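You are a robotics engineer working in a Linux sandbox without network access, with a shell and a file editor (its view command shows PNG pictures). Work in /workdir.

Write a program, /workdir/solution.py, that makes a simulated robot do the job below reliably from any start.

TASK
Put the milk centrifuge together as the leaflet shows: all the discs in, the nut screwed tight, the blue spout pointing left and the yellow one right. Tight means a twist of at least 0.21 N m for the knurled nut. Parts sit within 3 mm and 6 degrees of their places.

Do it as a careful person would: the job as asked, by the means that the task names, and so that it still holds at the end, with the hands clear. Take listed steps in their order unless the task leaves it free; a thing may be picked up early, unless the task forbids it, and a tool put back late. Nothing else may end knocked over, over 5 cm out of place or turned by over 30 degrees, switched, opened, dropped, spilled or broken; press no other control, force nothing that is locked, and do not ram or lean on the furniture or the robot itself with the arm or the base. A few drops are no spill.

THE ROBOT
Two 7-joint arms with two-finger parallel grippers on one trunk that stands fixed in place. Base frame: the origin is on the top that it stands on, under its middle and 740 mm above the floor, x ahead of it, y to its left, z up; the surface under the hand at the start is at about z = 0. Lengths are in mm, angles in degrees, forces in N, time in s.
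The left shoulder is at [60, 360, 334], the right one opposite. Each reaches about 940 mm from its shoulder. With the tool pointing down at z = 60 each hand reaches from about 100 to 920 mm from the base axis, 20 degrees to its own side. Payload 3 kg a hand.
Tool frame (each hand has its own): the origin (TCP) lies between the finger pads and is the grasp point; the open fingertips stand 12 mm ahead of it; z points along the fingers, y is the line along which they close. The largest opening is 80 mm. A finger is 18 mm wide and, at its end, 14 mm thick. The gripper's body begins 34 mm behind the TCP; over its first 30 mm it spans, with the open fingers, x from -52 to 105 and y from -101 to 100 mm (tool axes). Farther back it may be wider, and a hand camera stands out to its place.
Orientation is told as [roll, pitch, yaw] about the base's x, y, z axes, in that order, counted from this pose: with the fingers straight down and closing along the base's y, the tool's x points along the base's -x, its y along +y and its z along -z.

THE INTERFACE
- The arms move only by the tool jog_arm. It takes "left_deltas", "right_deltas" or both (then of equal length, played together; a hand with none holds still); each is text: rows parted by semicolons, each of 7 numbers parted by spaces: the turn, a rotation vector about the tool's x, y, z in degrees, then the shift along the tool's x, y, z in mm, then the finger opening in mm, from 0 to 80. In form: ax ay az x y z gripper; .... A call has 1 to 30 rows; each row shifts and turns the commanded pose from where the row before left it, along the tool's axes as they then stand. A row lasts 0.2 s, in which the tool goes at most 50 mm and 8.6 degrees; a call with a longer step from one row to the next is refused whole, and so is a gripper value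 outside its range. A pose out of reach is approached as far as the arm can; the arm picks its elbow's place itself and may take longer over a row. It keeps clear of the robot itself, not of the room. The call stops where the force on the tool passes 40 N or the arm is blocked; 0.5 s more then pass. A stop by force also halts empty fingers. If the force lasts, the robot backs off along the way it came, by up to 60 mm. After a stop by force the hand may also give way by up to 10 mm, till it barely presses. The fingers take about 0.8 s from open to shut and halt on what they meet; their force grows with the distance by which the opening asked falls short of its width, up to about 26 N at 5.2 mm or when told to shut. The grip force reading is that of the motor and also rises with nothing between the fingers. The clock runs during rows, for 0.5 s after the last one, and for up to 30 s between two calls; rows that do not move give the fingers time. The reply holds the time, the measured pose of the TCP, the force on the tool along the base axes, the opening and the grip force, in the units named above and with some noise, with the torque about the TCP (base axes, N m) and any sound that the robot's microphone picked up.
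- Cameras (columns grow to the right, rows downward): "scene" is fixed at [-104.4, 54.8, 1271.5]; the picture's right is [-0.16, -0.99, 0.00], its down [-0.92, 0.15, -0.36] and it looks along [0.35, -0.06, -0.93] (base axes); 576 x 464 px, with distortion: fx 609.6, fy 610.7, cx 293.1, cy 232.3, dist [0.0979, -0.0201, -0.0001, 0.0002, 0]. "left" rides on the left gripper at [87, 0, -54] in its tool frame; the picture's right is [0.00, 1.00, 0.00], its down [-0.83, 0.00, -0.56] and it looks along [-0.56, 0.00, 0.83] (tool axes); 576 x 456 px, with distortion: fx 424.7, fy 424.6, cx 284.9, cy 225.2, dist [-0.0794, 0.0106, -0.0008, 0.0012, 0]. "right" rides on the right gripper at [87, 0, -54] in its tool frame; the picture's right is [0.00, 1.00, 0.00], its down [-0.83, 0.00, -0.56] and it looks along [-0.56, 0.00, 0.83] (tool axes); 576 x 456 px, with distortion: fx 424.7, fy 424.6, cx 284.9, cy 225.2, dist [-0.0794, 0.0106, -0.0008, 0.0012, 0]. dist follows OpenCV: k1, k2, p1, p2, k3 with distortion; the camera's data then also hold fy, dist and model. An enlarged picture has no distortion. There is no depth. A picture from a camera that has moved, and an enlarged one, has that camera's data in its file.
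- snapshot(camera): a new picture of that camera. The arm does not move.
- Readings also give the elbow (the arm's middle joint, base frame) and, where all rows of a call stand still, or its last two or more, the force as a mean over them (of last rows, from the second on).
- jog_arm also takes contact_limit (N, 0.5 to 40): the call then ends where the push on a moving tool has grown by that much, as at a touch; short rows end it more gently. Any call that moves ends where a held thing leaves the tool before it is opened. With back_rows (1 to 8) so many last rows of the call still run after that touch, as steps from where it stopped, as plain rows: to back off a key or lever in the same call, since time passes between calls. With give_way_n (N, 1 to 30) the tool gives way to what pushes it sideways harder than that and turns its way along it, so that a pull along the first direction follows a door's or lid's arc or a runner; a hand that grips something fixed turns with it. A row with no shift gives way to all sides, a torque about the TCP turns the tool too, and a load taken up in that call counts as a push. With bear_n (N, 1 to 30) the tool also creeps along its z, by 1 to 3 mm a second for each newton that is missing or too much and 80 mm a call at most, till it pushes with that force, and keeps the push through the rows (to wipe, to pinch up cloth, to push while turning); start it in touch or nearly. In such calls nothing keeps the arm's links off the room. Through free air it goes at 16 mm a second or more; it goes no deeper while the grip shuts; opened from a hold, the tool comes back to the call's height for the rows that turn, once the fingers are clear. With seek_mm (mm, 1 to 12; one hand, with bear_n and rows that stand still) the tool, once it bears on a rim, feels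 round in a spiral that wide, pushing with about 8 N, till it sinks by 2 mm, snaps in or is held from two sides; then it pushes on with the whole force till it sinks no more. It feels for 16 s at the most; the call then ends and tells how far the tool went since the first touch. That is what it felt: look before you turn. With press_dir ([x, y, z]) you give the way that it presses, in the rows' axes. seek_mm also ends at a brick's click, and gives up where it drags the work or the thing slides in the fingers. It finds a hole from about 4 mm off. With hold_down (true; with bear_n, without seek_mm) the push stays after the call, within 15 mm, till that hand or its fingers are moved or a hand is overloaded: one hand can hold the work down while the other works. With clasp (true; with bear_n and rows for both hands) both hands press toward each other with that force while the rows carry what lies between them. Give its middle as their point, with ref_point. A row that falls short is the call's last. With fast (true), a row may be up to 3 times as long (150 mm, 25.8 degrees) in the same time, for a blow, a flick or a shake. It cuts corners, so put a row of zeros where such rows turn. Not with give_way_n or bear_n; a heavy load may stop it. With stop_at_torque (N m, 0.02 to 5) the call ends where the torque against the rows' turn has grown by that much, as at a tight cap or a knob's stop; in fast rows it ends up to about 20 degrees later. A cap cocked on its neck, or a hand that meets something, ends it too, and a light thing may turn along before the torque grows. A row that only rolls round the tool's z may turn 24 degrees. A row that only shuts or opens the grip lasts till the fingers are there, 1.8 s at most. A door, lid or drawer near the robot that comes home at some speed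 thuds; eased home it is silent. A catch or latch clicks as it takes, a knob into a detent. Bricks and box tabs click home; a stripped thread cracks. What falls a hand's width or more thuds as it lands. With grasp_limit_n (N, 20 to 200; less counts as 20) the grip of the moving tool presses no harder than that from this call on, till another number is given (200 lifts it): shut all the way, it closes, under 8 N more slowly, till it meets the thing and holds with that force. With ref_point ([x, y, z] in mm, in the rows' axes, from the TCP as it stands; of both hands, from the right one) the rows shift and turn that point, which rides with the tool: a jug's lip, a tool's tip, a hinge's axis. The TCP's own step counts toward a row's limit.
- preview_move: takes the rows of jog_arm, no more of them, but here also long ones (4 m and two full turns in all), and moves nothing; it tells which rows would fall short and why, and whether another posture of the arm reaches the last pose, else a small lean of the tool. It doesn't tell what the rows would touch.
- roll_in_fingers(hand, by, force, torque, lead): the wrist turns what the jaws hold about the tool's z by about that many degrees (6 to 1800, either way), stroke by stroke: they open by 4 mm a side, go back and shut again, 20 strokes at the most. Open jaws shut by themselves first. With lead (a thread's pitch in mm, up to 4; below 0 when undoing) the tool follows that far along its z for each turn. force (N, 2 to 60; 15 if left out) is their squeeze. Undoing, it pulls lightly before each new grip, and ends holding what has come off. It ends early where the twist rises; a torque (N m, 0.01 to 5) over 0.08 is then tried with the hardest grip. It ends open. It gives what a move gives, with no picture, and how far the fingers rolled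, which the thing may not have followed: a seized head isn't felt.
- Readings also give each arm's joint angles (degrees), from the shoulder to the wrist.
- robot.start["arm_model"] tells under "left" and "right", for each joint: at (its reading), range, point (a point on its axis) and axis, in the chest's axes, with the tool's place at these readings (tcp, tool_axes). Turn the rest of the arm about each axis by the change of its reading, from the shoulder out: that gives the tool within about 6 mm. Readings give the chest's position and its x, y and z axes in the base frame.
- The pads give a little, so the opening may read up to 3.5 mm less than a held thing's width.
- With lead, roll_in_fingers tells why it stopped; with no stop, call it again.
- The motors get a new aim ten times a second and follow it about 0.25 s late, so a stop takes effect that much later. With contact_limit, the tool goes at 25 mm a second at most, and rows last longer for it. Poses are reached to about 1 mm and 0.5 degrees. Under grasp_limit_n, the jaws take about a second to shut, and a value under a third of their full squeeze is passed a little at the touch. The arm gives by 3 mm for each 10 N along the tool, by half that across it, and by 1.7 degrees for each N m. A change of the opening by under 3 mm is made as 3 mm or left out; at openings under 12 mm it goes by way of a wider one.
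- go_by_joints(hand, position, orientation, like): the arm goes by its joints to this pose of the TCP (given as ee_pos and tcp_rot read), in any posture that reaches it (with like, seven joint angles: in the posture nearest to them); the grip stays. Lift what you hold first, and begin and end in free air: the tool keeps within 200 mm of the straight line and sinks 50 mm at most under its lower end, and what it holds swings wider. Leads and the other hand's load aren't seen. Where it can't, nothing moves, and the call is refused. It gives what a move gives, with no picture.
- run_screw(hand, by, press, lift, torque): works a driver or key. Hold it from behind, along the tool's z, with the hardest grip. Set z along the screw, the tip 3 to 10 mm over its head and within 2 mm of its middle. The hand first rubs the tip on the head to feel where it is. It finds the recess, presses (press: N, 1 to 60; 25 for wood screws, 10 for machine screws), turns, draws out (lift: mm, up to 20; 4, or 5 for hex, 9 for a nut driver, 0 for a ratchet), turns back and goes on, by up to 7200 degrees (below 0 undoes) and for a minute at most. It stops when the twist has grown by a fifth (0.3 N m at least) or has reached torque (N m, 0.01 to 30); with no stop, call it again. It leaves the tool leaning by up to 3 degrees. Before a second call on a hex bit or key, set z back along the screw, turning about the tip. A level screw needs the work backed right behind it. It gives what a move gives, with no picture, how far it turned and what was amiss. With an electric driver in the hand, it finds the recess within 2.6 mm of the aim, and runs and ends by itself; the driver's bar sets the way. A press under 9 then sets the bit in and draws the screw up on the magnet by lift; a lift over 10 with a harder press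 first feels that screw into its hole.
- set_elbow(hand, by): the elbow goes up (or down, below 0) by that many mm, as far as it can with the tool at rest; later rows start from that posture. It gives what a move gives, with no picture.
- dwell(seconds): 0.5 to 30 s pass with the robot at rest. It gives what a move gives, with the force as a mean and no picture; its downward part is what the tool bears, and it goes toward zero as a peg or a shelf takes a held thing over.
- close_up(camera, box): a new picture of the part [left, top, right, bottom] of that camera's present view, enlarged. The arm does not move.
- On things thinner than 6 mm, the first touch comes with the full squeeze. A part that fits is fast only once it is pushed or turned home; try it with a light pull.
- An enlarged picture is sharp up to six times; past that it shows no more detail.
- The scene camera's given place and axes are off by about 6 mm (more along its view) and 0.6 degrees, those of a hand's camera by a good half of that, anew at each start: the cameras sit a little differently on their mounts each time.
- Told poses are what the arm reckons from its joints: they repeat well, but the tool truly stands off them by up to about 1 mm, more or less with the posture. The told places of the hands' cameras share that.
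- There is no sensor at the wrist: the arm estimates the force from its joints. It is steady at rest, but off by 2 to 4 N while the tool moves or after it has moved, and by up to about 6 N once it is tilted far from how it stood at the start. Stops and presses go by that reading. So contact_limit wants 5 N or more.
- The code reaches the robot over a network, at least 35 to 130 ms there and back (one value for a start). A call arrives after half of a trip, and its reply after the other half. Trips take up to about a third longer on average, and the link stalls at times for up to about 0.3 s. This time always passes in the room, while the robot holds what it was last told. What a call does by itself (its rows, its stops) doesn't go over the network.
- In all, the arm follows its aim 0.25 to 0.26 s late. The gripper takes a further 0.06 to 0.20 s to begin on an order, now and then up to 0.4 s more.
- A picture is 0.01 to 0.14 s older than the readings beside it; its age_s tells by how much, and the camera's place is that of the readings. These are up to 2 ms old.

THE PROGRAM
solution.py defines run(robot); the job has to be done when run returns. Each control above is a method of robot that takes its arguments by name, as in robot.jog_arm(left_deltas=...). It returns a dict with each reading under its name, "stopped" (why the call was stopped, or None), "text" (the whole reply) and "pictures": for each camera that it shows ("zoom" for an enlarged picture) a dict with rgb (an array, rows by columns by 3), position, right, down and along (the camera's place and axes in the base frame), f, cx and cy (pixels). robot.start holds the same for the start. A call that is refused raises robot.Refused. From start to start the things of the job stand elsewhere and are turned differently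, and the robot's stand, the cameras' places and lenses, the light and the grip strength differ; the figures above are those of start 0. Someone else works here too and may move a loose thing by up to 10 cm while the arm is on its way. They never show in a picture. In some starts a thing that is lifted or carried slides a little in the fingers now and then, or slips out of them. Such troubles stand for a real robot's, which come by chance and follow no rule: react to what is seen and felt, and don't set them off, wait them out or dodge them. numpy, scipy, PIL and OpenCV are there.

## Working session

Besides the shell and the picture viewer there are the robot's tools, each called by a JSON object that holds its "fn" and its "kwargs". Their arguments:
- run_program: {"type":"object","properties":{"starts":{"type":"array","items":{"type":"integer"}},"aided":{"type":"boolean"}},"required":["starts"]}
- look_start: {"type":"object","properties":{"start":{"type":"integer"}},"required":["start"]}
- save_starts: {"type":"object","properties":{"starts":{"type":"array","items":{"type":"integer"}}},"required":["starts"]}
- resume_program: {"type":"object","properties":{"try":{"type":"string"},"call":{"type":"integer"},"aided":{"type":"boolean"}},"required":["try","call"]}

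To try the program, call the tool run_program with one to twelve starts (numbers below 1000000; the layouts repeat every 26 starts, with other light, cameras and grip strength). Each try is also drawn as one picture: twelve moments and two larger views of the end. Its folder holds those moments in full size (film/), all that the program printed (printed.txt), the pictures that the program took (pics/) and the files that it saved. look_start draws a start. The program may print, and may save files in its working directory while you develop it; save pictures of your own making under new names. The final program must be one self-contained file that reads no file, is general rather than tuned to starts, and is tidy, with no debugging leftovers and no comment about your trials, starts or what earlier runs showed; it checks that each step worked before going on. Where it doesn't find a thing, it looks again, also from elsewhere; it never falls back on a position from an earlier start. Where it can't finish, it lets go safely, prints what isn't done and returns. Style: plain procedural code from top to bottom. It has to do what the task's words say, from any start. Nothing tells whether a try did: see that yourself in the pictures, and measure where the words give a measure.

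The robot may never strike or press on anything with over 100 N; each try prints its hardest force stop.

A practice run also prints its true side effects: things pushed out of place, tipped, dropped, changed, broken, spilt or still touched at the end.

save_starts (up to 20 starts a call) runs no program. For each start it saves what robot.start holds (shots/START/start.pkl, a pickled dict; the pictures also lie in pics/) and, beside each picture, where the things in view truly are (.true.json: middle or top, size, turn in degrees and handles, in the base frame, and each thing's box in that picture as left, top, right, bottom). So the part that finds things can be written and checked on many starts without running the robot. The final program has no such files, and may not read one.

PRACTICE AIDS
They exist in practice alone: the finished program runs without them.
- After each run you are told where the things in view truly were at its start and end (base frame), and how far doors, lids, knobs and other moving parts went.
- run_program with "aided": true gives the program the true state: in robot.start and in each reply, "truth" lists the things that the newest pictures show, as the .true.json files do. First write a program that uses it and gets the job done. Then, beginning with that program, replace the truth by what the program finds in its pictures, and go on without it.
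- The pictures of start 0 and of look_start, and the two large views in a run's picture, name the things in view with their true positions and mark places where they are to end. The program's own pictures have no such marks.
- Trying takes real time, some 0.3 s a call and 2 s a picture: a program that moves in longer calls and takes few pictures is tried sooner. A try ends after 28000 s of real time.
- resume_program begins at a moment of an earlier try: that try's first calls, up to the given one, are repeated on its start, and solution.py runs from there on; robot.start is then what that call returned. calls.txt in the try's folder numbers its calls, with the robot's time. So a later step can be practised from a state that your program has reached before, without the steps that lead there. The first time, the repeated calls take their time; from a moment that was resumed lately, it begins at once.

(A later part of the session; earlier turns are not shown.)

```bash
cd /workdir; cat src/i_place.py; cat x7.py
```

```text
# ---------------------------------------------------------------- putting in place

def stack_covers():
    return [(PARTS[thing.name], thing.pose) for thing in now.stack[:1] + now.stack[1:][-3:]]


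def roll(hand, degrees, step, **options):
    """Rolls the tool about its z; gives why it was stopped, or None."""
    count = int(abs(degrees) / step) + 1
    return play(hand, [[0, 0, degrees / count, 0, 0, 0, now.opening[hand]]] * count, **options)


def turn_nut(hand, free):
    """One stroke, fast for as many degrees as the nut surely runs free.

    Gives how far it went, and whether the nut withstood a tight twist; it is then turned a little more.
    """
    start = tool(hand)

    def turned():
        return wrap(yaw_of(start) - yaw_of(tool(hand)) - STROKE / 2) + STROKE / 2

    if free > 20:
        jog(hand, raised(start, -1))
        roll(hand, min(free, STROKE), 22, stop_at_torque=2 * TIGHT)
    firm = turned() < STROKE - 40 and bool(roll(hand, STROKE - 15 - turned(), 8, stop_at_torque=TIGHT))
    if firm:
        note('   firm at', turned(), now.reading[hand + '_ft_torque'])
        roll(hand, 15, 4, stop_at_torque=2 * TIGHT)
        note('   then', turned(), now.reading[hand + '_ft_torque'], width(hand))
    return turned(), firm


def start_thread(seat):
    """Turns the held nut onto the spindle until it withstands a light pull.

    Its two faces look alike, but only one takes the thread: if it does not take, it is turned over.
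    """
    hand = now.held.hand
    for attempt in range(now.retries, now.retries + 3):
        insert(seat, 0.5 * (attempt > 1) * heading(137 * attempt))
        check_grip(look(hand), stack_covers(), True)
        check_nut_level()
        turned, _ = turn_nut(hand, STROKE)
        start = tool(hand)
        play(hand, [[0, 0, 0, 0, 0, -1, 0]] * 5)
        note('pulled', (tool(hand) - start)[2, 3], now.reading[hand + '_force'])
        if tool(hand)[2, 3] < start[2, 3] + 2:
            play(hand, [[0, 0, 0, 0, 0, 1, 0]] * 4)
            return
        jog(hand, raised(start, 12), 3)
        roll(hand, -turned, 22)
    jog(hand, raised(tool(hand), 40))
    now.held.grip = now.held.grip @ pose(PARTS['nut'].height * Z, turn(0, 180))
    hand_over()
    raise Setback('the nut does not take the thread')


def check_nut_level():
    if tilt_of(DOWN @ now.held.grip[:3, :3]) > 4:
        raise Setback('the nut has tipped in the fingers')


def tighten_nut():
    """Runs the nut down its thread, stroke by stroke, until it is tight.

    The twist's reading is noisy, so two fresh grips in a row must meet the twist at once.
    """
    nut, withstood = now.stack[-1], 0
    hold, span, _ = next(grips(nut, 0))
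    ease, q, seat, hand = max([(*placing(hand, 'nut', np.linalg.inv(hold)), hand) for hand in HANDS],
                              key=lambda option: option[0] + 20 * (apart(tool(option[3]), nut.pose) < 150))
    if ease == -np.inf:
        raise Setback('no hand can turn the nut')
    travel(hand, q)
    set_fingers(hand, span + 10)
    reckoned = nut.pose[2, 3] - seat[2, 3]
    for _ in range(22):
        view, guess = look(hand), raised(seat, max(reckoned, 0))
        T, support = locate([view], 'nut', guess, (1, 1, 1.5, 0, 0, 0), stack_covers()[:-1])
        note('nut', T[:3, 3] - seat[:3, 3], support, reckoned)
        remember(view, 'nut', T)
        seen = max((T if support > 0.15 else guess)[2, 3] - seat[2, 3], 0)
        nut.pose, reckoned = raised(seat, seen), seen if seen > 1.3 else reckoned
        settle(hand, nut.pose @ hold, 0.8)
        set_fingers(hand, 0)
        if abs(width(hand) - span) > 6:
            set_fingers(hand, span + 10)
            lose(now.stack.pop(), 'the nut is not on the spindle')
        turned, firm = turn_nut(hand, (reckoned - 1) * 360 / LEAD)
        set_fingers(hand, span + 10)
        reckoned -= LEAD * turned / 360
        withstood = withstood + 1 if firm and turned < 45 and seen < 2 else 0
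        if withstood == 2 or reckoned < -2.5:
            if withstood < 2:
                print('The fingers slip on the seated nut: it is as tight as the hardest grip makes it.')
            nut.pose = seat
            jog(hand, raised(tool(hand), 65), 10)
            return
        roll(hand, -turned, 22)
    raise Setback('the nut does not get tight')


def aim(view, seat):
    """The seat; for the nut, the float and the tap it is moved onto the axis of the part below."""
    held, under = now.held, now.stack[-1]
    covers = [(PARTS[held.name], view.tool @ held.grip)]
    T, support = locate([view], under.name, under.pose, (1, 1, 0.2, 0, 0, 0), covers)
    note('under', (T - now.machine)[:3, 3], support)
    if held.name in ('nut', 'float', 'tap') and support > 0.2:
        return pose([*T[:2, 3], seat[2, 3]], seat[:3, :3])
    return seat


def insert(seat, miss=0 * Z):
    """Lowers the held part onto its guide by touch; where it catches, it is tried a little aside."""
    held = now.held
    hand, name, how = held.hand, held.name, HANDLING[held.name]

    def at(height):
        return pose(miss) @ raised(seat, height - seat[2, 3]) @ np.linalg.inv(held.grip)

    floor = lowest(name, held.grip, seat)
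    top = max(how.entry + 5, floor + 5, 162 if name in ('base', 'hood') else 0)
    home = max(floor, how.entry if name == 'nut' else seat[2, 3])
    for attempt in range(8):
        settle(hand, at(top), 1)
        before, view = tool(hand) @ held.grip, look(hand)
        check_grip(view, stack_covers(), attempt > 0)
        if name == 'nut':
            check_nut_level()
        if attempt == 0:
            seat = aim(view, seat)
        else:
            # A part that has caught is tipped in the fingers, away from the side that it must go to.
            tipped = ((tool(hand) @ held.grip)[:3, 2] - before[:3, 2]) @ tool(hand)[:3, :3] * (1, 4, 0)
            note('   tipped', np.degrees(tipped))
            if length(tipped) > 0.03 and attempt < 4:
                miss = miss - 1.1 * unit(tool(hand)[:3, :3] @ tipped * (1, 1, 0))
            else:
                miss = 1.5 * heading(137 * attempt)
        settle(hand, at(top), 0.4)
        lower(hand, at(floor), 7 if name == 'nut' else 4)
        T = tool(hand) @ held.grip
        note('lowered', T[:3, 3] - seat[:3, 3], 'home', home - seat[2, 3], now.reading[hand + '_force'])
        beside_hole = name == 'tap' and T[2, 3] < home - 1.5
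        if T[2, 3] < home + 3 and not beside_hole:
            return
    raise Setback('the %s does not go in' % name)


def judge(views, name, seat):
    """The pose of a part that was let go over its seat, or None, and whether it sits right."""
    swivel = 3 * bool(PARTS[name].bars)
    T, support = locate(views, name, seat, (2, 2, 3, 2, 2, swivel), stack_covers())
    note('seated', name, (T - seat)[:3, 3], 'tilt', tilt_of(T), 'yaw', wrap(yaw_of(T) - yaw_of(seat)), support)
    remember(views[-1], name, T)
    level, level_support = locate(views, name, seat, (1.5, 1.5, 0.2, 0, 0, swivel), stack_covers())
    note('   level', (level - seat)[:3, 3], level_support)
    if level_support > (0.5 if name == 'tap' else 0.8) * support:
        T, support = level, level_support
    if support < 0.2:
        return None, False
    askew = abs(wrap(yaw_of(T) - yaw_of(seat))) if 'spout' in name else 0
    return T, apart(T, seat) < 5 and abs(T[2, 3] - seat[2, 3]) < 2.5 and tilt_of(T) < 4 and askew < 3.5


def inspect(hand, name, seat):
    """Judges a part from where the hand is and, if need be, from higher up as well."""
    view = look(hand)
    T, right = judge([view], name, seat)
    if not right:
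        jog(hand, raised(tool(hand), 35))
        T, right = judge([view, look(hand)], name, seat)
    return T, right


def look_at_tower(top):
    """Views from all round of the machine and what is on it, up to that height."""
    hand = min(HANDS, key=lambda hand: apart(tool(hand), now.machine))
    set_fingers(hand, 80)
    return look_round(hand, max(top - 150, 0))


def found_in_place(name):
    """Whether a part that was last seen over the machine sits right on it; it is then counted in.

    If it lies askew there, it is counted as a loose thing.
    """
    if name not in missing() or not any(length(hint - now.machine[:2, 3]) < 100 for hint in now.hints):
        return False
    seat = raised(seat_of(name), 9 if name == 'nut' else 0)
    now.loose.append(Record(name=name, pose=raised(seat, 15)))
    try:
        views = look_at_tower(seat[2, 3] + PARTS[name].height + 15)
    finally:
        now.loose.pop()
    T, right = judge(views, name, seat)
    if T is not None:
        (now.stack if right else now.loose).append(Record(name=name, pose=T))
    return right


def place():
    """Puts the held part in; if it does not sit right, it is taken up and put in again."""
    hand, name = now.held.hand, now.held.name
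    ease, q, seat = placing(hand, name, now.held.grip)
    note('place', name, q, ease)
    if ease == -np.inf:
        raise Setback('the %s cannot be put in with this grip' % name)
    travel(hand, q)
    check_grip(look(hand))
    if name == 'nut':
        start_thread(seat)
        now.stack.append(Record(name=name, pose=raised(seat, 8)))
        return release()
    for attempt in range(3):
        held = now.held
        insert(seat)
        release()
        T, right = inspect(hand, name, seat)
        note('RIGHT' if right else 'WRONG')
        if right:
            now.stack.append(Record(name=name, pose=T))
            return
        now.hints = [seat[:2, 3]]
        if attempt == 2 or T is None or name == 'tap' or T[2, 3] < lowest(name, held.grip, seat) - 1.5:
            break
        if not grasp(Record(name=name, pose=T), hand, held.grip, held.span):
            break
    raise Setback('the %s does not sit right' % name)


def over_tap():
    """Takes a hand over the tap in the tank; gives that hand, the grip and its width."""
    tap, options = now.stack[-1], []
    for hold, span, _ in grips(tap, 0):
        for hand in HANDS:
            ease, q = best_posture(hand, [raised(tap.pose @ hold, 65), tap.pose @ hold], obstacles([tap]))
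            options.append((ease + 20 * (apart(tool(hand), tap.pose) < 150), q, hand, hold, span))
    _, q, hand, hold, span = max(options, key=lambda option: option[0])
    travel(hand, q)
    set_fingers(hand, span + 20)
    tap.pose = locate([look(hand)], 'tap', tap.pose, (1.5, 1.5, 0.2, 0, 0, 1), stack_covers()[:-1])[0]
    return hand, np.linalg.inv(hold), span


def press_tap():
    """Pushes the tap home with the shut fingertips, until it is felt to sink no more."""
    hand, grip, _ = over_tap()
    tap, heights = now.stack[-1], []
    on_top = raised(tap.pose @ np.linalg.inv(grip), TAP_HOME - tap.pose[2, 3] + TAP_LENGTH - HANDLING['tap'].tips)
    set_fingers(hand, 0)
    for _ in range(4):
        settle(hand, raised(on_top, 15))
        jog(hand, raised(on_top, -6), 1.5, contact_limit=6)
        heights.append(tool(hand)[2, 3] - on_top[2, 3])
        note('touch', heights[-1], now.reading[hand + '_force'])
        sunk = len(heights) > 1 and (abs(heights[-1]) < 1 or heights[-2] - heights[-1] < 0.5)
        if not sunk:
            play(hand, still(hand, 6), bear_n=30)
            note('pressed', (tool(hand) - on_top)[:3, 3], now.reading[hand + '_force'], width(hand))
        jog(hand, raised(tool(hand), 50 if sunk else 20))
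        if sunk:
            break
    if abs(heights[-1]) > 2.5:
        raise Setback('the tap does not go home')
    tap.pose[2, 3] = TAP_HOME


def centre_tower():
    """The tiers have some play on each other; by the tap, they are drawn onto the machine's axis."""
    tank, tap = now.stack[-2:]
    for attempt in range(3):
        views = look_at_tower(TAP_HOME + TAP_LENGTH)
        T, support = locate(views, 'tank', tank.pose, (1.5, 1.5, 0.5, 0, 0, 0), [(PARTS['tap'], tap.pose)])
        note('tower', len(views), (T - now.machine)[:3, 3], support, [locate([v], 'tank', T, (1.5, 1.5, 0.2, 0, 0, 0), [(PARTS['tap'], tap.pose)])[0][:2, 3] - now.machine[:2, 3] for v in views])
        if support > 0.2 and apart(T, now.machine) < 1 + 0.5 * attempt:
            return
        if support > 0.2 and attempt < 2:
            hand, grip, span = over_tap()
            if grasp(tap, hand, grip, span):
                tap.pose[:2, 3] += now.machine[:2, 3] - T[:2, 3]
                with suppress(Setback, now.robot.Refused):
                    settle(hand, pose([*(tap.pose - tool(hand) @ now.held.grip)[:2, 3], 0]) @ tool(hand), 0.4)
                release()
    raise Setback('the tank is not seen on the axis of the machine')


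# ---------------------------------------------------------------- the whole job

def assemble(name):
    threaded = name == now.stack[-1].name == 'nut'
    if not threaded and not found_in_place(name):
        if name in ('base', 'hood', 'blue spout', 'yellow spout', 'chamber', 'tank'):
            make_room(name)
        fetch(name)
        # On the table only the very fingertips get at a disc's rim; on a peg they take it firmly.
        if not on_peg(name, now.held.home) and put_down(free_pegs):
            fetch(name)
        place()
    if name == 'nut':
        tighten_nut()


def back_off():
    """After a setback: draws the hands up, and puts down what is still held."""
    for hand in HANDS:
        rise = 50 if tool(hand)[2, 3] < 300 else 0
        if now.held and now.held.hand == hand and apart(tool(hand) @ now.held.grip, now.machine) < 20:
            rise = max(rise, 170 - (tool(hand) @ now.held.grip)[2, 3])
        here, there = (post_gaps(*hand_balls(raised(tool(hand), up), width(hand)), obstacles()) for up in (0, rise))
        if rise and there > min(here, 0) - 3:
            jog(hand, raised(tool(hand), rise), 8)
    if now.held:
        hand = now.held.hand
        if empty(hand):
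            now.held, now.hints = None, [tool(hand)[:2, 3]]
        else:
            put_aside()


def persist(step, *arguments):
    """Does a step, anew after each setback; says whether it came off."""
    for now.retries in range(9):
        try:
            if now.retries:
                back_off()
            step(*arguments)
            return True
        except (Setback, now.robot.Refused) as trouble:
            note('SETBACK', trouble)
            print('Setback: %s.' % trouble)
    return False


def let_go():
    """Sets down what is still held: on a free spot if it can, or else on whatever is below."""
    with suppress(Setback, now.robot.Refused):
        back_off()
    if now.held:
        hand = now.held.hand
        with suppress(now.robot.Refused):
            lower(hand, raised(tool(hand), -(tool(hand) @ now.held.grip)[2, 3]), 5)
            release()


def begin(robot):
    now.robot, now.reading, now.dice = robot, dict(robot.start), np.random.default_rng(0)
    now.offsets = {hand: np.zeros(3) for hand in HANDS}
    now.limits = np.array(robot.start['arm_model']['right']['range'], float)
    now.mounts = {hand: np.linalg.inv(tool(hand)) @ told_pose(robot.start['pictures'][hand]) for hand in HANDS}
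    now.corrections = {hand: np.eye(4) for hand in HANDS}
    now.opening = {hand: 80 for hand in HANDS}
    now.table, now.held, now.retries = {}, None, 0
    now.loose, now.stack, now.pegs, now.hints, now.mistaken = [], [], [], [], []


def do_the_job():
    """Goes through the steps in their order; gives what is left undone."""
    last_steps = ['pressing the tap home', 'centring the tank']
    if not persist(survey):
        return ORDER + last_steps
    for index, name in enumerate(ORDER):
        if not persist(assemble, name):
            return ORDER[index:] + last_steps
    if not persist(press_tap):
        return last_steps
    if not persist(centre_tower):
        return last_steps[1:]
    return []


def run(robot):
    begin(robot)
    undone = do_the_job()
    if undone:
        let_go()
    for hand in HANDS:
        with suppress(Setback, robot.Refused):
            rest(hand)
    print('Not done: %s.' % ', '.join(undone) if undone else 'The centrifuge is put together.')

STOP_AFTER=99;RESUME=None
PLACES= {52: [618.8, 166.4, 360.7], 53: [520.1, 173.5, 395.7], 56: [542.5, 272.9, 350.8]}
def tumble(name,tilt):
    """lays a part down in that pose by a hand-over in reverse"""
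    global second_grips, pick_plans
    thing=max([t for t in now.loose if t.name==name],key=lambda t:t.pose[2,3]-99*len(covering(t)))
    pick(pick_plans(thing,obstacles([thing]),False))
    held=now.held;first=np.linalg.inv(held.grip);taken=hand_balls(first,held.span+10);opts=[]
    for roll in range(0,360,30) if tilt<180 else [0]:
        if 'spout' in name and tilt<180 and roll not in (0,180): continue
        R=turn(0,tilt)@turn(2,roll)
        if 'spout' in name and tilt<180: R=turn(1,20 if roll==0 else -20)@R
        T=laid(name,R)
        for pitch in (0,20,42):
            hs=list(tumbled_grips(Record(name=name,pose=T),pitch))
            if name in ('nut','float') and tilt==180: hs=[(pose(PARTS[name].height*Z,turn(0,180))@h,s) for h,s,_ in grips(Record(name=name,pose=np.eye(4)),pitch)]
            for hold,span in hs:
                gap=ball_gaps(*hand_balls(hold,min(span+HANDLING[name].spare,80)),*taken)
                if gap>1.5: opts.append((min(gap,25)-0.15*pitch,hold,span,T))
    opts.sort(key=lambda o:-o[0]);note('options',len(opts),[round(o[0]) for o in opts[:3]])
    if not opts: raise Setback('no reverse grip')
    keep=second_grips;second_grips=lambda *a:[o[1:3] for o in opts if o[3] is opts[0][3]][:2]
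    spare=HANDLING[name].spare;HANDLING[name].spare=min(spare,80-opts[0][2])
    try: hand_over()
    finally: second_grips=keep;HANDLING[name].spare=spare
    now.held.home=pose(now.held.home[:3,3])@opts[0][3]
    keep=pick_plans;pick_plans=lambda *a:[Record(ease=99)]
    try: put_aside()
    finally: pick_plans=keep
    return now.loose[-1]

def prop_tap():
    global pick_plans, APPROACHES
    keep,old=pick_plans,APPROACHES
    t=[t for t in now.loose if t.name=='tap'][0]
    APPROACHES=[(-30,65)]
    ps=[p for p in pick_plans(t,obstacles([t]),False) if p.span==14]
    APPROACHES=old
    pick(ps);h=now.held
    if (PROPPED@np.linalg.inv(h.grip))[2,2]>0:
        F=pose(0*Z,turn(2,180));h.grip,h.seen,h.first=h.grip@F,h.seen@F,h.first@F
    now.held.home=pose([420,now.machine[1,3]+250,0])@PROPPED
    pick_plans=lambda *a:[Record(ease=99)]
    put_aside();pick_plans=keep
    t=now.loose[-1];forget(t);search([middle_of(t)]);t=now.loose[-1];note('PROPPED',t.pose)
    goal=pose(now.machine[:3,3]+(14,114,6),turn(2,52)@PROPPED[:3,:3])
    APPROACHES=[(-22,45)]
    ps=[p for p in pick_plans(t,obstacles([t]),False) if best_posture(p.hand,[raised(goal@np.linalg.inv(p.grip),45),goal@np.linalg.inv(p.grip)],obstacles([t]))[0]>0]
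    APPROACHES=old
    note('ways',len(ps))
    pick(ps);h=now.held;T=goal@np.linalg.inv(h.grip)
    travel(h.hand,best_posture(h.hand,[raised(T,45),T],obstacles())[1]);settle(h.hand,raised(T,14),1);lower(h.hand,raised(T,-3),7)
    set_fingers(h.hand,24);now.held=None;jog(h.hand,raised(tool(h.hand),45),5)
    now.hints=[goal[:2,3]+(90,-60)]
def lay(name,tilt):
    note('===== lay',name,tilt)
    thing=tumble(name,tilt);forget(thing);c0=CALLS[0]
    search([middle_of(thing)+now.dice.normal(size=2)*35])
    f=[t for t in now.loose if t.name==name]
    note('LAID',name,tilt,'calls',c0,CALLS[0],thing.pose[:3,3],thing.pose[:3,2]*100,'found',[(t.pose[:3,3],t.pose[:3,2]*100) for t in f])
    LOG.append(dict(laid=name,tilt=tilt,calls=(c0,CALLS[0]),pose=thing.pose,found=[t.pose for t in f],call=c0,name=name))
JOBS={52:{'tap':None,'nut':180},53:{'nut':180,'blue spout':90,'tap':None},56:{'tap':None}}
inner=assemble
def assemble(name):
    jobs=JOBS[min(JOBS,key=lambda k:length(np.array(now.robot.start['left_ee_pos'])-PLACES[k]))]
    if name in jobs:
        tilt=jobs.pop(name)
        try: prop_tap() if name=='tap' else lay(name,tilt)
        except Setback: raise
        except Exception: note(traceback.format_exc());raise Setback('experiment')
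    inner(name)
```

```bash
cd /workdir; ls runs | tail -8; grep -n "" runs/045_start53/notes.txt | sed -n '/===== tap/,$p' | cut -c1-230 | head -150
```

```text
042_start89
043_start81
044_start52
044_start53
044_start56
045_start52
045_start53
045_start56
651:1085|1529|2378 ===== tap
652:1099|1589|2458 search [284.  -45.1] ['tap'] 1 tap [206.7 -81.2   0. ] 0 0.44
653:1104|1615|2494 search [284.  -45.1] ['tap'] 1 tap [ 160.8 -159.9   -4.6] 72 0.37
654:1110|1642|2531 search [284.  -45.1] ['tap'] 1 tap [ 168.8 -130.2    1.8] 77 0.31
655:1117|1689|2600 search [ 250.  -579.1] ['tap'] 1 tap [ 292.9 -680.3   10.9] 94 0.22
656:1122|1720|2650 search [ 520.  -579.1] ['tap'] 1 tap [ 715.9 -303.2    8.5] 73 0.25
657:1122|1720|2666    search gives [ 643.  -300.8    0. ] 0 0.30
658:1124|1739|2681    review tap 0.30 0.63
659:1124|1739|2681 plan tap right [ -35.1   25.8   35.2  123.3 -134.4   10.   -59. ] pitch 42 span 14 -15.55 -5.85
660:1131|1750|2691 measured tap [ 643.5 -300.3   -0. ] [ 0.5  0.5 -0. ] tilt 0.00 0.32
661:1131|1750|2691    level [ 643.8 -300.3   -0. ] 0.32
662:1132|1752|2692 STOPPED jog_arm stopped in row 2 (right hand): the force on the tool passed its limit at 40 N (the readings are from after the
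663:1133|1752|2693 measured tap [ 643.7 -301.2   -0.1] [-0.  -0.9 -0.1] tilt 0.00 0.24
664:1133|1752|2693    level [ 642.7 -301.4    0. ] 0.26
665:1138|1756|2697    lower  -0.34
666:1138|1756|2697 down [-0.4 -0.4 -0.3] [0.0, -1.0, 1.8]
667:1139|1758|2699 shut 0.00 30.40 [0.4, -1.5, 0.5]
668:1140|1760|2700 SETBACK the fingers have missed the tap
669:1141|1762|2702 ===== tap
670:1147|1783|2731 search [ 642.7 -301.4] ['tap'] 1 tap [ 690.1 -301.     0. ] 0 0.30
671:1147|1783|2750    search gives [ 662.4 -301.8    0. ] 0 0.29
672:1149|1804|2764    review tap 0.30 0.21
673:1149|1804|2764 plan tap right [ -0.5  28.4  -0.6 112.2  44.2  49.9  56. ] pitch 32 span 44 -37.57 -9.01
674:1149|1804|2764    end gaps [166.8  29.9 324.1 171.6  -8.8 113.6]
675:1151|1809|2767 STOPPED go_by_joints stopped (right hand): the force on the tool passed its limit at 100 N (the readings are from after the stop); 
676:1151|1809|2767 SETBACK no hand gets to the tap
677:1152|1811|2769 ===== tap
678:1155|1818|2775    review tap 0.30 0.15
679:1155|1818|2775 plan tap right [ -7.4  28.3   3.4 110.7  49.8  57.6  51. ] pitch 42 span 44 -16.39 -6.90
680:1155|1818|2775    end gaps [174.7  29.7 323.4 171.7  -6.7 133.7]
681:1157|1820|2777 STOPPED go_by_joints stopped (right hand): the force on the tool passed its limit at 64 N (the readings are from after the stop); t
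682:1157|1820|2777 SETBACK no hand gets to the tap
683:1158|1822|2779 ===== tap
684:1161|1826|2783    review tap 0.30 0.67
685:1161|1826|2783 plan tap right [ -0.5  28.4  -0.6 112.2  44.2  49.9  56. ] pitch 32 span 44 -36.70 -9.01
686:1161|1826|2783    end gaps [174.8  30.1 323.5 171.6  -8.8 113.6]
687:1163|1829|2785 STOPPED go_by_joints stopped (right hand): the force on the tool passed its limit at 108 N (the readings are from after the stop); 
688:1163|1829|2785 SETBACK no hand gets to the tap
689:1164|1830|2786 ===== tap
690:1167|1835|2791    review tap 0.30 0.14
691:1167|1835|2791 plan tap right [ -7.4  28.3   3.4 110.7  49.8  57.6  51. ] pitch 42 span 44 -16.39 -6.90
692:1167|1835|2791    end gaps [174.4  29.1 323.5 171.7  -6.7 133.7]
693:1172|1840|2796 measured tap [ 661.7 -301.4    0.1] [-0.7  0.5  0.1] tilt 0.00 0.16
694:1172|1840|2796    level [ 661.4 -301.3   -0. ] 0.15
695:1172|1840|2796 SETBACK the tap is not where it was
696:1173|1842|2797 ===== tap
697:1173|1842|2798    end gaps [178.   -3.2 183.6 174.7  30.  323.6]
698:1177|1857|2821 search [ 662.4 -301.8] ['tap'] 1 tap [ 700.1 -301.6    0. ] 0 0.30
699:1177|1857|2839    search gives [ 699.4 -301.9    0. ] 0 0.28
700:1177|1857|2841 SETBACK no hand gets to the tap
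701:1178|1879|2854 ===== tap
702:1182|1892|2872 search [ 699.4 -301.9] ['tap'] 1 tap [ 679.7 -302.2    0. ] 0 0.29
703:1182|1892|2886    search gives [ 683.4 -302.5    0. ] 0 0.25
704:1186|1922|2918 search [ 699.4 -171.9] ['tap'] 1 tap [ 468.1 -116.5    0. ] 0 0.28
705:1191|1953|2967 search [ 569.4 -301.9] ['tap'] 1 tap [ 576.8 -299.5    0. ] 0 0.33
706:1206|2040|3106 search [250.  -99.1] ['tap'] 1 tap [ 220.5 -137.8    4.2] 77 0.63
707:1208|2059|3137 search [250.  -99.1] ['tap'] 1 tap [ 226.2 -126.3    0. ] 0 0.56
708:1210|2078|3168 search [250.  -99.1] ['tap'] 1 tap [230.6 -27.6  -1.7] 68 0.39
709:1218|2128|3244 search [250.  140.9] ['tap'] 1 tap [283.2 315.    2.2] 71 0.38
710:1222|2150|3277 search [250.  140.9] ['tap'] 1 tap [259.6  89.9   0. ] 0 0.25
711:1229|2185|3329 search [520.  140.9] ['tap'] 1 tap [343.6  24.2  41.2] 118 0.27
712:1235|2222|3384 search [250.  380.9] ['tap'] 1 tap [292.  395.7  13.7] 80 0.24
713:1237|2240|3414 search [250.  380.9] ['tap'] 1 tap [259.9 288.8   0. ] 0 0.23
714:1243|2268|3447 search [250.  380.9] ['tap'] 1 tap [337.  317.3  10.9] 94 0.23
715:1249|2301|3491 search [520.  380.9] ['tap'] 1 tap [331.7 313.6   5.9] 79 0.23
716:1249|2301|3508    search gives [358.7 318.7  10.9] 94 0.23
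717:1249|2301|3510 SETBACK no hand gets to the tap
718:1250|2321|3522 ===== tap
719:1255|2338|3544 search [ 683.4 -302.5] ['tap'] 1 tap [ 676.8 -302.9    0. ] 0 0.34
720:1255|2338|3560    search gives [ 679.1 -302.8    0. ] 0 0.32
721:1255|2338|3562 SETBACK no hand gets to the tap
722:1256|2358|3574 ===== tap
723:1260|2372|3595 search [ 679.1 -302.8] ['tap'] 1 tap [ 675.4 -303.1    0. ] 0 0.35
724:1260|2372|3611    search gives [ 677.4 -303.     0. ] 0 0.29
725:1262|2391|3625    review tap 0.37 0.31
726:1262|2391|3625 plan tap right [ -5.4  30.9   0.9 106.1  49.1  60.6  51. ] pitch 42 span 44 -75.63 -7.21
727:1262|2391|3625    end gaps [181.3  52.1 324.  167.8  -7.2 133.7]
728:1268|2400|3634 measured tap [ 675.6 -304.8   -0.1] [-1.8 -1.9 -0.1] tilt 0.00 0.08
729:1268|2400|3634    level [ 676.1 -304.8   -0. ] 0.08
730:1268|2400|3634 SETBACK the tap is not where it was
731:1269|2402|3636    end gaps [174.8  -7.1 183.3 171.  241.9 422.1]
```

```bash
cd /workdir; cat lab.py; cat t27.py; cat t45.py
```

```text
"""offline access to logged runs, with all of the sources loaded"""
import pickle,time,sys,json,glob,os
from PIL import Image
import tl
for f in sorted(glob.glob('src/*.py')):
    if 'z_dev' not in f: exec(compile(open(f).read(),f,'exec'))
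np.set_printoptions(precision=1,suppress=True,linewidth=190)
def note(*a): pass
def remember(*a): pass
def eye_of(view): return view.eye if hasattr(view,'eye') else view.told@now.corrections[view.camera]
RUNS={0:'010_start0',**{s:f'015_start{s}' for s in (1,2,3,4)},**{s:f'016_start{s}' for s in range(6,18)}}
import functools
@functools.lru_cache(None)
def log_of(run): return pickle.load(open(f'runs/{run}/log.pkl','rb'))
def load_state(run,call=None):
    st=log_of(run)['states'];vars(now).update(dict(hints=[],mistaken=[],retries=0,pegs=[]));vars(now).update(pickle.loads(st[min(st) if call is None else call]));now.offsets={h:np.zeros(3) for h in HANDS};now.fixtures=standing(now.fixtures[:,:4]);return min(st) if call is None else call
def snaps(run):
    cs=[int(l.split()[0]) for l in open(f'runs/{run}/calls.txt') if 'snapshot' in l]
    fs=sorted(glob.glob(f'runs/{run}/pics/*.png'),key=lambda f:int(f.split('/')[-1].split('_')[0]))[3:]
    return dict(zip(cs[::-1],fs[::-1]))
def view_at(run,call,w=80,S=None):
    f=(S or snaps(run))[call];h=f.split('_')[-1][:-4];now.reading[h+'_width']=w
    pic=tl.load(f);pl=[e['place'] for e in log_of(run).get('views',[]) if e['call']==call and 'place' in e]
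    now.reading[h+'_ee_pos']=pl[0] if pl else (told_pose(pic)@np.linalg.inv(now.mounts[h]))[:3,3]
    v=view_of(h,pic);v.eye=v.told@now.corrections[h];v.call=call;return v
def survey_views(run):
    c=load_state(run);S=snaps(run);vs=[view_at(run,k,80,S) for k in sorted(S) if k<=c]
    return [v for v in vs if v.told[2,3]>500][1:]
def overlay(view,items,scale=1,crop=None,covers=(),colour=(255,0,255)):
    im=np.clip(view.rgb,0,255).astype(np.uint8)
    im=cv2.resize(im,None,fx=scale,fy=scale,interpolation=cv2.INTER_CUBIC);ps=[]
    for name,T in items:
        Tc=np.linalg.inv(eye_of(view))@T
        p,n=seen_edges(view,PARTS[name],Tc,covers)
        if not len(p): continue
        for u in (pixels(view,apply(Tc,p))+0.5)*scale-0.5:
            ps.append(u);cv2.circle(im,(int(round(u[0])),int(round(u[1]))),0 if scale>=3 or scale<1 else 1,colour,-1)
    if crop and ps:
        c=(np.min(ps,0)+np.max(ps,0))/2;x0=int(np.clip(c[0]-crop/2,0,im.shape[1]-crop));y0=int(np.clip(c[1]-crop/2,0,im.shape[0]-crop));im=im[y0:y0+crop,x0:x0+crop]
    return np.ascontiguousarray(im)
from lab import *
run=sys.argv[1];S=snaps(run);ims=[]
for c in map(int,sys.argv[2:]):
    im=np.array(Image.open(S[c]).convert('RGB'));cv2.putText(im,str(c),(5,20),0,0.7,(255,0,255),2);ims.append(im)
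while len(ims)%3 and len(ims)>2: ims.append(0*ims[0])
Image.fromarray(np.vstack([np.hstack(ims[k:k+3]) for k in range(0,len(ims),3)])).save('v/s.png')
from lab import *
for run in sys.argv[1:]:
    vs=survey_views(run);old=now.loose;now.loose=[];now.leaflet=find_leaflet(vs);now.loose=find(vs,ORDER,[rests])
    d=max(min(length((t.pose-o.pose)[:3,3]) for o in old if o.name==t.name) for t in now.loose)
    print(run,missing(),'max diff %.1f'%d,sorted((round(float(t.score),2),t.name) for t in now.loose)[:2],'nut',[round(float(t.score),2) for t in now.loose+old if t.name=='nut'],flush=True)
```

```bash
cd /workdir; grep -E "machine yaw" runs/045_start53/notes.txt; sed -n '1085,1100p' runs/045_start53/calls.txt | cut -c1-100; grep snapshot runs/045_start53/calls.txt | awk '$1>1085 && $1<1215 {printf "%s ", $1}'; echo; python3 t27.py 045_start53 $(grep snapshot runs/045_start53/calls.txt | awk '$1>1085 && $1<1125 {printf "%s ", $1}' | cut -d' ' -f1-9)
```

```text
38|55|71 machine yaw -0.50 leaflet [610.5 -83.2] -0.26 0.46
1085 1528.9 s jog_arm
1086 1531.2 s go_by_joints
1087 1534.0 s go_by_joints
1088 1536.7 s go_by_joints
1089 1536.7 s snapshot
1090 1548.1 s go_by_joints
1091 1548.1 s snapshot
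1092 1559.8 s go_by_joints
1093 1562.4 s go_by_joints
1094 1562.4 s snapshot
1095 1574.4 s go_by_joints
1096 1577.0 s go_by_joints
1097 1577.1 s snapshot
1098 1589.4 s go_by_joints
1099 1589.4 s snapshot
1100 1610.8 s go_by_joints
1089 1091 1094 1097 1099 1104 1110 1113 1115 1117 1120 1122 1124 1131 1133 1145 1147 1149 1155 1161 1167 1172 1175 1177 1180 1182 1184 1186 1188 1191 1194 1196 1198 1200 1202 1204 1206 1208 1210 1212 
```

View /workdir/v/s.png

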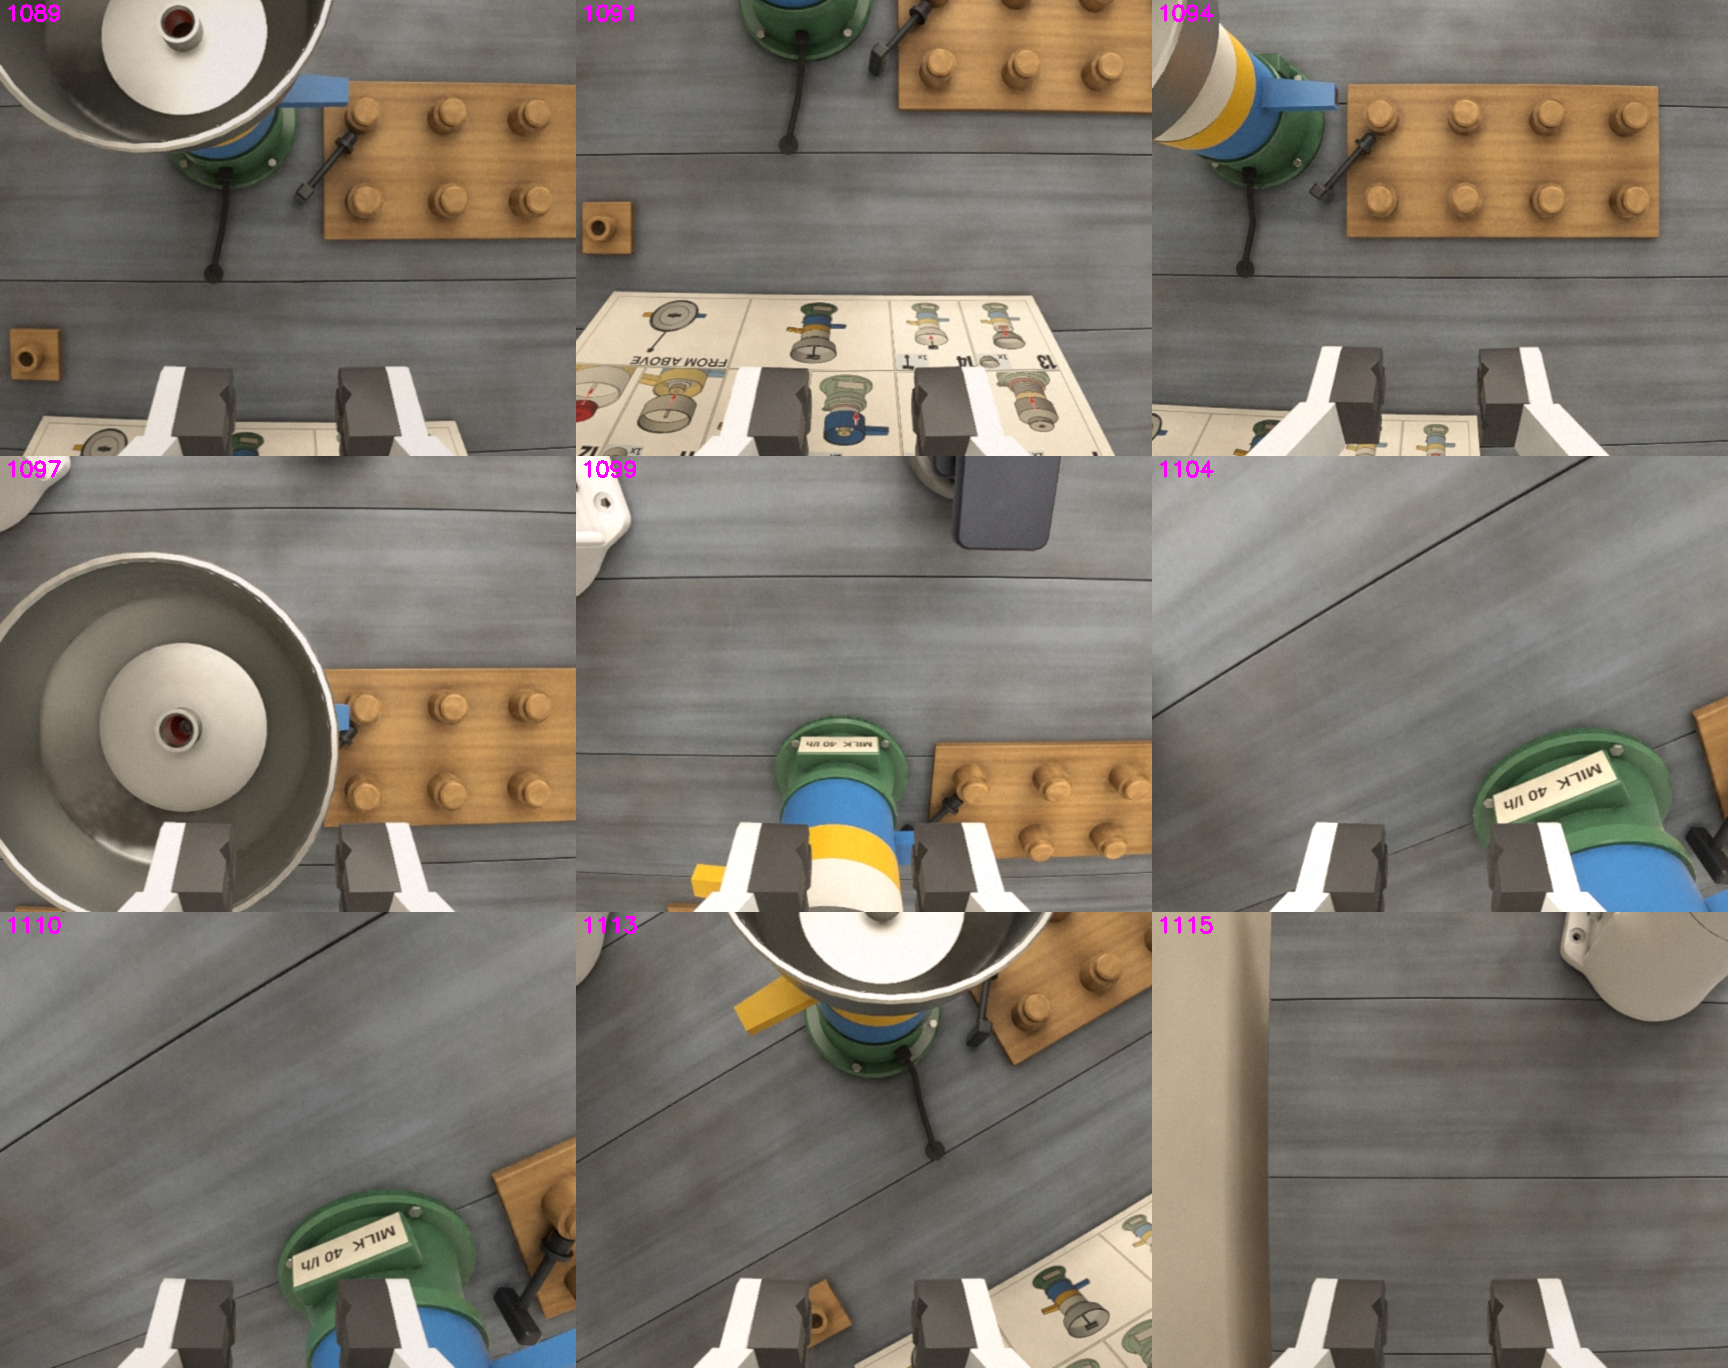

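```bash
cd /workdir; grep -h "end gaps" runs/04[0-5]*/notes.txt runs/03[6-9]*/notes.txt | cut -c1-120 | head -60; echo; grep -H " plan " runs/04[0-5]*/notes.txt runs/03[6-9]*/notes.txt | awk '{if ($NF<1.0 || $(NF-1)<10) print}' | sed -E 's/\[[^]]*\]//' | cut -c1-150 | head -70; grep -h " plan " runs/04[0-5]*/notes.txt | wc -l
```

```text
882|1234|1996    end gaps [171.9 367.  422.1 147.8  -0.8  66. ]
317|437|791    end gaps [20.4 -0.9 41.  32.1 42.7 78.7]
1068|1503|2344    end gaps [159.3  67.5  34.  166.1  -4.   34.4]
1149|1804|2764    end gaps [166.8  29.9 324.1 171.6  -8.8 113.6]
1155|1818|2775    end gaps [174.7  29.7 323.4 171.7  -6.7 133.7]
1161|1826|2783    end gaps [174.8  30.1 323.5 171.6  -8.8 113.6]
1167|1835|2791    end gaps [174.4  29.1 323.5 171.7  -6.7 133.7]
1173|1842|2798    end gaps [178.   -3.2 183.6 174.7  30.  323.6]
1262|2391|3625    end gaps [181.3  52.1 324.  167.8  -7.2 133.7]
1269|2402|3636    end gaps [174.8  -7.1 183.3 171.  241.9 422.1]
801|1030|1622    end gaps [134.6  89.2  34.9 150.3  -2.7  34.4]
830|1102|1717    end gaps [142.7  -3.2  35.9 136.7 102.3  55. ]
141|265|300    end gaps [151.8  -7.1  37.8 158.8  80.5 177.1]

runs/042_start78/notes.txt:306|412|765 plan disc left  pitch 0 span 58 69.62 -0.79
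runs/042_start83/notes.txt:369|516|896 plan disc right  pitch 32 span 58 19.18 -3.78
runs/042_start89/notes.txt:335|448|821 plan disc right  pitch 42 span 58 -25.51 -3.38
runs/045_start52/notes.txt:540|759|1091 plan nut right  pitch 0 span 14.00 -59.87 -10.41
runs/045_start52/notes.txt:644|1017|1393 plan nut right  pitch 0 span 14.00 -164.32 -14.61
runs/045_start52/notes.txt:677|1094|1479 plan nut right  pitch 32 span 14.00 -6.83 -3.12
runs/045_start52/notes.txt:696|1127|1513 plan nut right  pitch -8 span 14.00 -138.63 -15.27
runs/045_start53/notes.txt:1124|1739|2681 plan tap right  pitch 42 span 14 -15.55 -5.85
runs/045_start53/notes.txt:1149|1804|2764 plan tap right  pitch 32 span 44 -37.57 -9.01
runs/045_start53/notes.txt:1155|1818|2775 plan tap right  pitch 42 span 44 -16.39 -6.90
runs/045_start53/notes.txt:1161|1826|2783 plan tap right  pitch 32 span 44 -36.70 -9.01
runs/045_start53/notes.txt:1167|1835|2791 plan tap right  pitch 42 span 44 -16.39 -6.90
runs/045_start53/notes.txt:1262|2391|3625 plan tap right  pitch 42 span 44 -75.63 -7.21
runs/036_start32/notes.txt:357|481|941 plan disc right  pitch 20 span 58 66.02 -0.16
runs/036_start44/notes.txt:42|90|353 plan disc left  pitch 32 span 58 33.17 -2.02
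runs/037_start70/notes.txt:42|89|165 plan disc left  pitch 32 span 58 34.90 -1.96
452
```

```bash
cd /workdir; grep -h " found " runs/04*/notes.txt runs/03*/notes.txt | grep -oE "\('tap'[^)]*\)" | sed -E 's/.*, ([0-9.]+)\)/\1/' | sort -n | tr '\n' ' '; echo; grep -H "search gives" runs/04*/notes.txt runs/03*/notes.txt | cut -c1-120 | awk '{print}' | sort -k1,1 | head -120
```

```text
0.23 0.27 0.28 0.28 0.31 0.31 0.32 0.33 0.34 0.36 0.37 0.37 0.37 0.37 0.39 0.39 0.39 0.4 0.4 0.41 0.41 0.41 0.41 0.42 0.42 0.43 0.43 0.43 0.44 0.45 0.45 0.46 0.48 0.48 0.48 0.49 0.49 0.49 0.49 0.5 0.51 0.51 0.51 0.52 0.52 0.54 0.54 0.57 
runs/044_start52/notes.txt:94|150|217    search gives [607.6 449.4   0. ] 0 0.58
runs/044_start53/notes.txt:507|654|906    search gives [540.6 218.9   0. ] 0 0.41
runs/044_start56/notes.txt:52|108|172    search gives [546.5  15.1   0. ] 0 0.39
runs/044_start56/notes.txt:662|884|1421    search gives [ 279.5 -589.1   49.7] 180 0.39
runs/044_start56/notes.txt:782|1098|1725    search gives [ 367.3 -547.    46.8] 90 0.39
runs/044_start56/notes.txt:899|1298|2015    search gives [ 380.2 -290.5   39.8] 180 0.37
runs/045_start52/notes.txt:299|391|536    search gives [168.3  -0.2   0.9] 1 0.46
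runs/045_start52/notes.txt:514|693|1015    search gives [ 159.8 -538.5   12.3] 101 0.39
runs/045_start52/notes.txt:520|707|1034    search gives [ 162.1 -538.1   16.7] 101 0.28
runs/045_start52/notes.txt:522|713|1042    search gives [ 158.6 -580.4   14.3] 94 0.31
runs/045_start52/notes.txt:529|728|1060    search gives [ 269.3 -551.    10.3] 74 0.24
runs/045_start52/notes.txt:531|733|1068    search gives [ 194.8 -580.5   17.9] 93 0.26
runs/045_start52/notes.txt:535|746|1081    search gives [ 189.6 -584.    19.5] 92 0.29
runs/045_start52/notes.txt:553|782|1116    search gives [ 255.3 -501.4   20.9] 90 0.22
runs/045_start52/notes.txt:555|788|1125    search gives [ 152.6 -573.3   19.2] 102 0.27
runs/045_start52/notes.txt:558|799|1137    search gives [ 162.5 -585.3   29.9] 89 0.25
runs/045_start52/notes.txt:573|841|1185    search gives [ 263.  -528.2   17.8] 92 0.23
runs/045_start52/notes.txt:583|869|1220    search gives [ 191.2 -577.4   19.9] 52 0.28
runs/045_start52/notes.txt:589|886|1238    search gives [ 155.3 -573.7   28.3] 96 0.22
runs/045_start52/notes.txt:617|951|1314    search gives [ 152.6 -573.5   18.4] 101 0.27
runs/045_start52/notes.txt:619|957|1321    search gives [ 260.9 -513.    21.2] 90 0.24
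runs/045_start52/notes.txt:621|961|1328    search gives [ 162.6 -585.1   22.7] 89 0.25
runs/045_start52/notes.txt:628|979|1346    search gives [ 157.4 -539.9   18.7] 106 0.30
runs/045_start52/notes.txt:636|995|1365    search gives [ 161.8 -538.2   15.1] 101 0.28
runs/045_start52/notes.txt:638|1001|1372    search gives [ 288.6 -533.    20.4] 98 0.25
runs/045_start52/notes.txt:640|1006|1379    search gives [ 290.  -510.8   16.2] 97 0.23
runs/045_start52/notes.txt:644|1017|1393    search gives [ 158.5 -541.5   18. ] 102 0.33
runs/045_start52/notes.txt:660|1048|1422    search gives [ 158.8 -580.3   14.6] 94 0.28
runs/045_start52/notes.txt:666|1062|1440    search gives [ 193.7 -581.2   17.6] 92 0.27
runs/045_start52/notes.txt:672|1079|1463    search gives [ 267.3 -562.    15.7] 86 0.22
runs/045_start52/notes.txt:674|1085|1471    search gives [ 153.1 -573.5   21.1] 101 0.39
runs/045_start52/notes.txt:694|1118|1506    search gives [ 159.2 -537.9   12.7] 92 0.33
runs/045_start53/notes.txt:1052|1469|2318    search gives [618.  260.4   6.9] 76 0.52
runs/045_start53/notes.txt:1122|1720|2666    search gives [ 643.  -300.8    0. ] 0 0.30
runs/045_start53/notes.txt:1147|1783|2750    search gives [ 662.4 -301.8    0. ] 0 0.29
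runs/045_start53/notes.txt:1177|1857|2839    search gives [ 699.4 -301.9    0. ] 0 0.28
runs/045_start53/notes.txt:1182|1892|2886    search gives [ 683.4 -302.5    0. ] 0 0.25
runs/045_start53/notes.txt:1249|2301|3508    search gives [358.7 318.7  10.9] 94 0.23
runs/045_start53/notes.txt:1255|2338|3560    search gives [ 679.1 -302.8    0. ] 0 0.32
runs/045_start53/notes.txt:1260|2372|3611    search gives [ 677.4 -303.     0. ] 0 0.29
runs/045_start53/notes.txt:537|690|1133    search gives [541.9 218.7   0. ] 0 0.40
runs/045_start53/notes.txt:776|1054|1781    search gives [ 338.5 -645.8   48.3] 90 0.43
runs/045_start53/notes.txt:827|1150|1905    search gives [600.7 300.9   0. ] 0 0.30
runs/045_start56/notes.txt:785|997|1594    search gives [501.9 269.3   6.5] 79 0.48
runs/045_start56/notes.txt:813|1061|1678    search gives [323.9  64.3   5.7] 77 0.47
```

```bash
cd /workdir; grep -hE " found | wood " runs/042_start7*/notes.txt runs/042_start80/notes.txt | sed -E "s/found .*(\('tap'[^)]*\)).*/found \1/" | cut -c1-150; grep -h "moved?" runs/0[34]*/notes.txt | cut -c1-120 | head -30
```

```text
38|55|101 wood [342. 191.] [318. 156.] 90.00
38|55|101 wood [ 546. -298.] [52. 52.] 90.00
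38|55|304 found ('tap', 605.0, -368.0, 0.0, 0.31)
39|59|80 wood [355.9 147.4] [157.8 319.1] 1.30
39|59|80 wood [ 545. -300.] [52. 54.] 90.00
39|59|295 found ('tap', 632.0, -561.0, 0.0, 0.49)
38|60|96 wood [329.2 252.9] [319.6 158.6] 85.24
38|60|96 wood [ 546. -202.] [52. 52.] 90.00
38|60|305 found ('tap', 630.0, -296.0, -0.0, 0.44)
368|484|778 moved? disc [316.2 459.    0.7] [315.9 459.1   0.6] 0.06
431|579|900 moved? disc [316.  459.    1.8] [316.1 458.2   2. ] 0.07
190|334|459 moved? disc [ 722.9 -136.7   17.9] [ 723.7 -135.3   20.8] 0.02
410|624|682 moved? brass disc [407.5 171.7  -1.3] [407.  168.5  -1.1] 0.09
133|226|312 moved? disc [351.2 235.6  18.3] [346.2 240.1  18.3] 0.28
401|578|684 moved? tap [ 345.8 -327.5    0. ] [ 342.5 -325.5   -0. ] 0.11
475|690|811 moved? tap [ 305.6 -419.6    0. ] [ 307.2 -417.3    0. ] 0.08
382|494|946 moved? disc [ 544.4 -200.    -0.4] [ 550.1 -204.4    7.9] 0.65
822|1128|2390 moved? tap [ 397.7 -409.9   10.9] [ 397.3 -408.9   10.9] 0.20
848|1189|2472 moved? tap [ 397.3 -409.    10.9] [ 397.6 -409.6   10.9] 0.20
854|1207|2499 moved? tap [ 393.3 -406.5   10.9] [ 393.6 -407.2   10.9] 0.18
860|1225|2525 moved? tap [ 401.1 -410.8   10.9] [ 400.  -410.8   10.9] 0.19
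89|172|157 moved? base [ 609.1 -188.1   28.8] [ 607.1 -189.9   22.5] 0.11
922|1441|1730 moved? tap [ 591.4 -157.2    0. ] [ 590.3 -159.7    0. ] 0.12
929|1476|1801 moved? tap [ 586.6 -280.9    0. ] [ 579.5 -281.5    0. ] 0.22
516|701|1022 moved? nut [ 159.8 -538.5   12.3] [ 163.5 -540.4    9. ] 0.20
525|722|1050 moved? nut [ 158.6 -580.4   14.3] [ 161.7 -586.1   14.4] 0.44
632|990|1355 moved? nut [ 157.4 -539.9   18.7] [ 161.1 -540.    18.5] 0.19
662|1055|1429 moved? nut [ 158.8 -580.3   14.6] [ 161.5 -586.    14.4] 0.45
```

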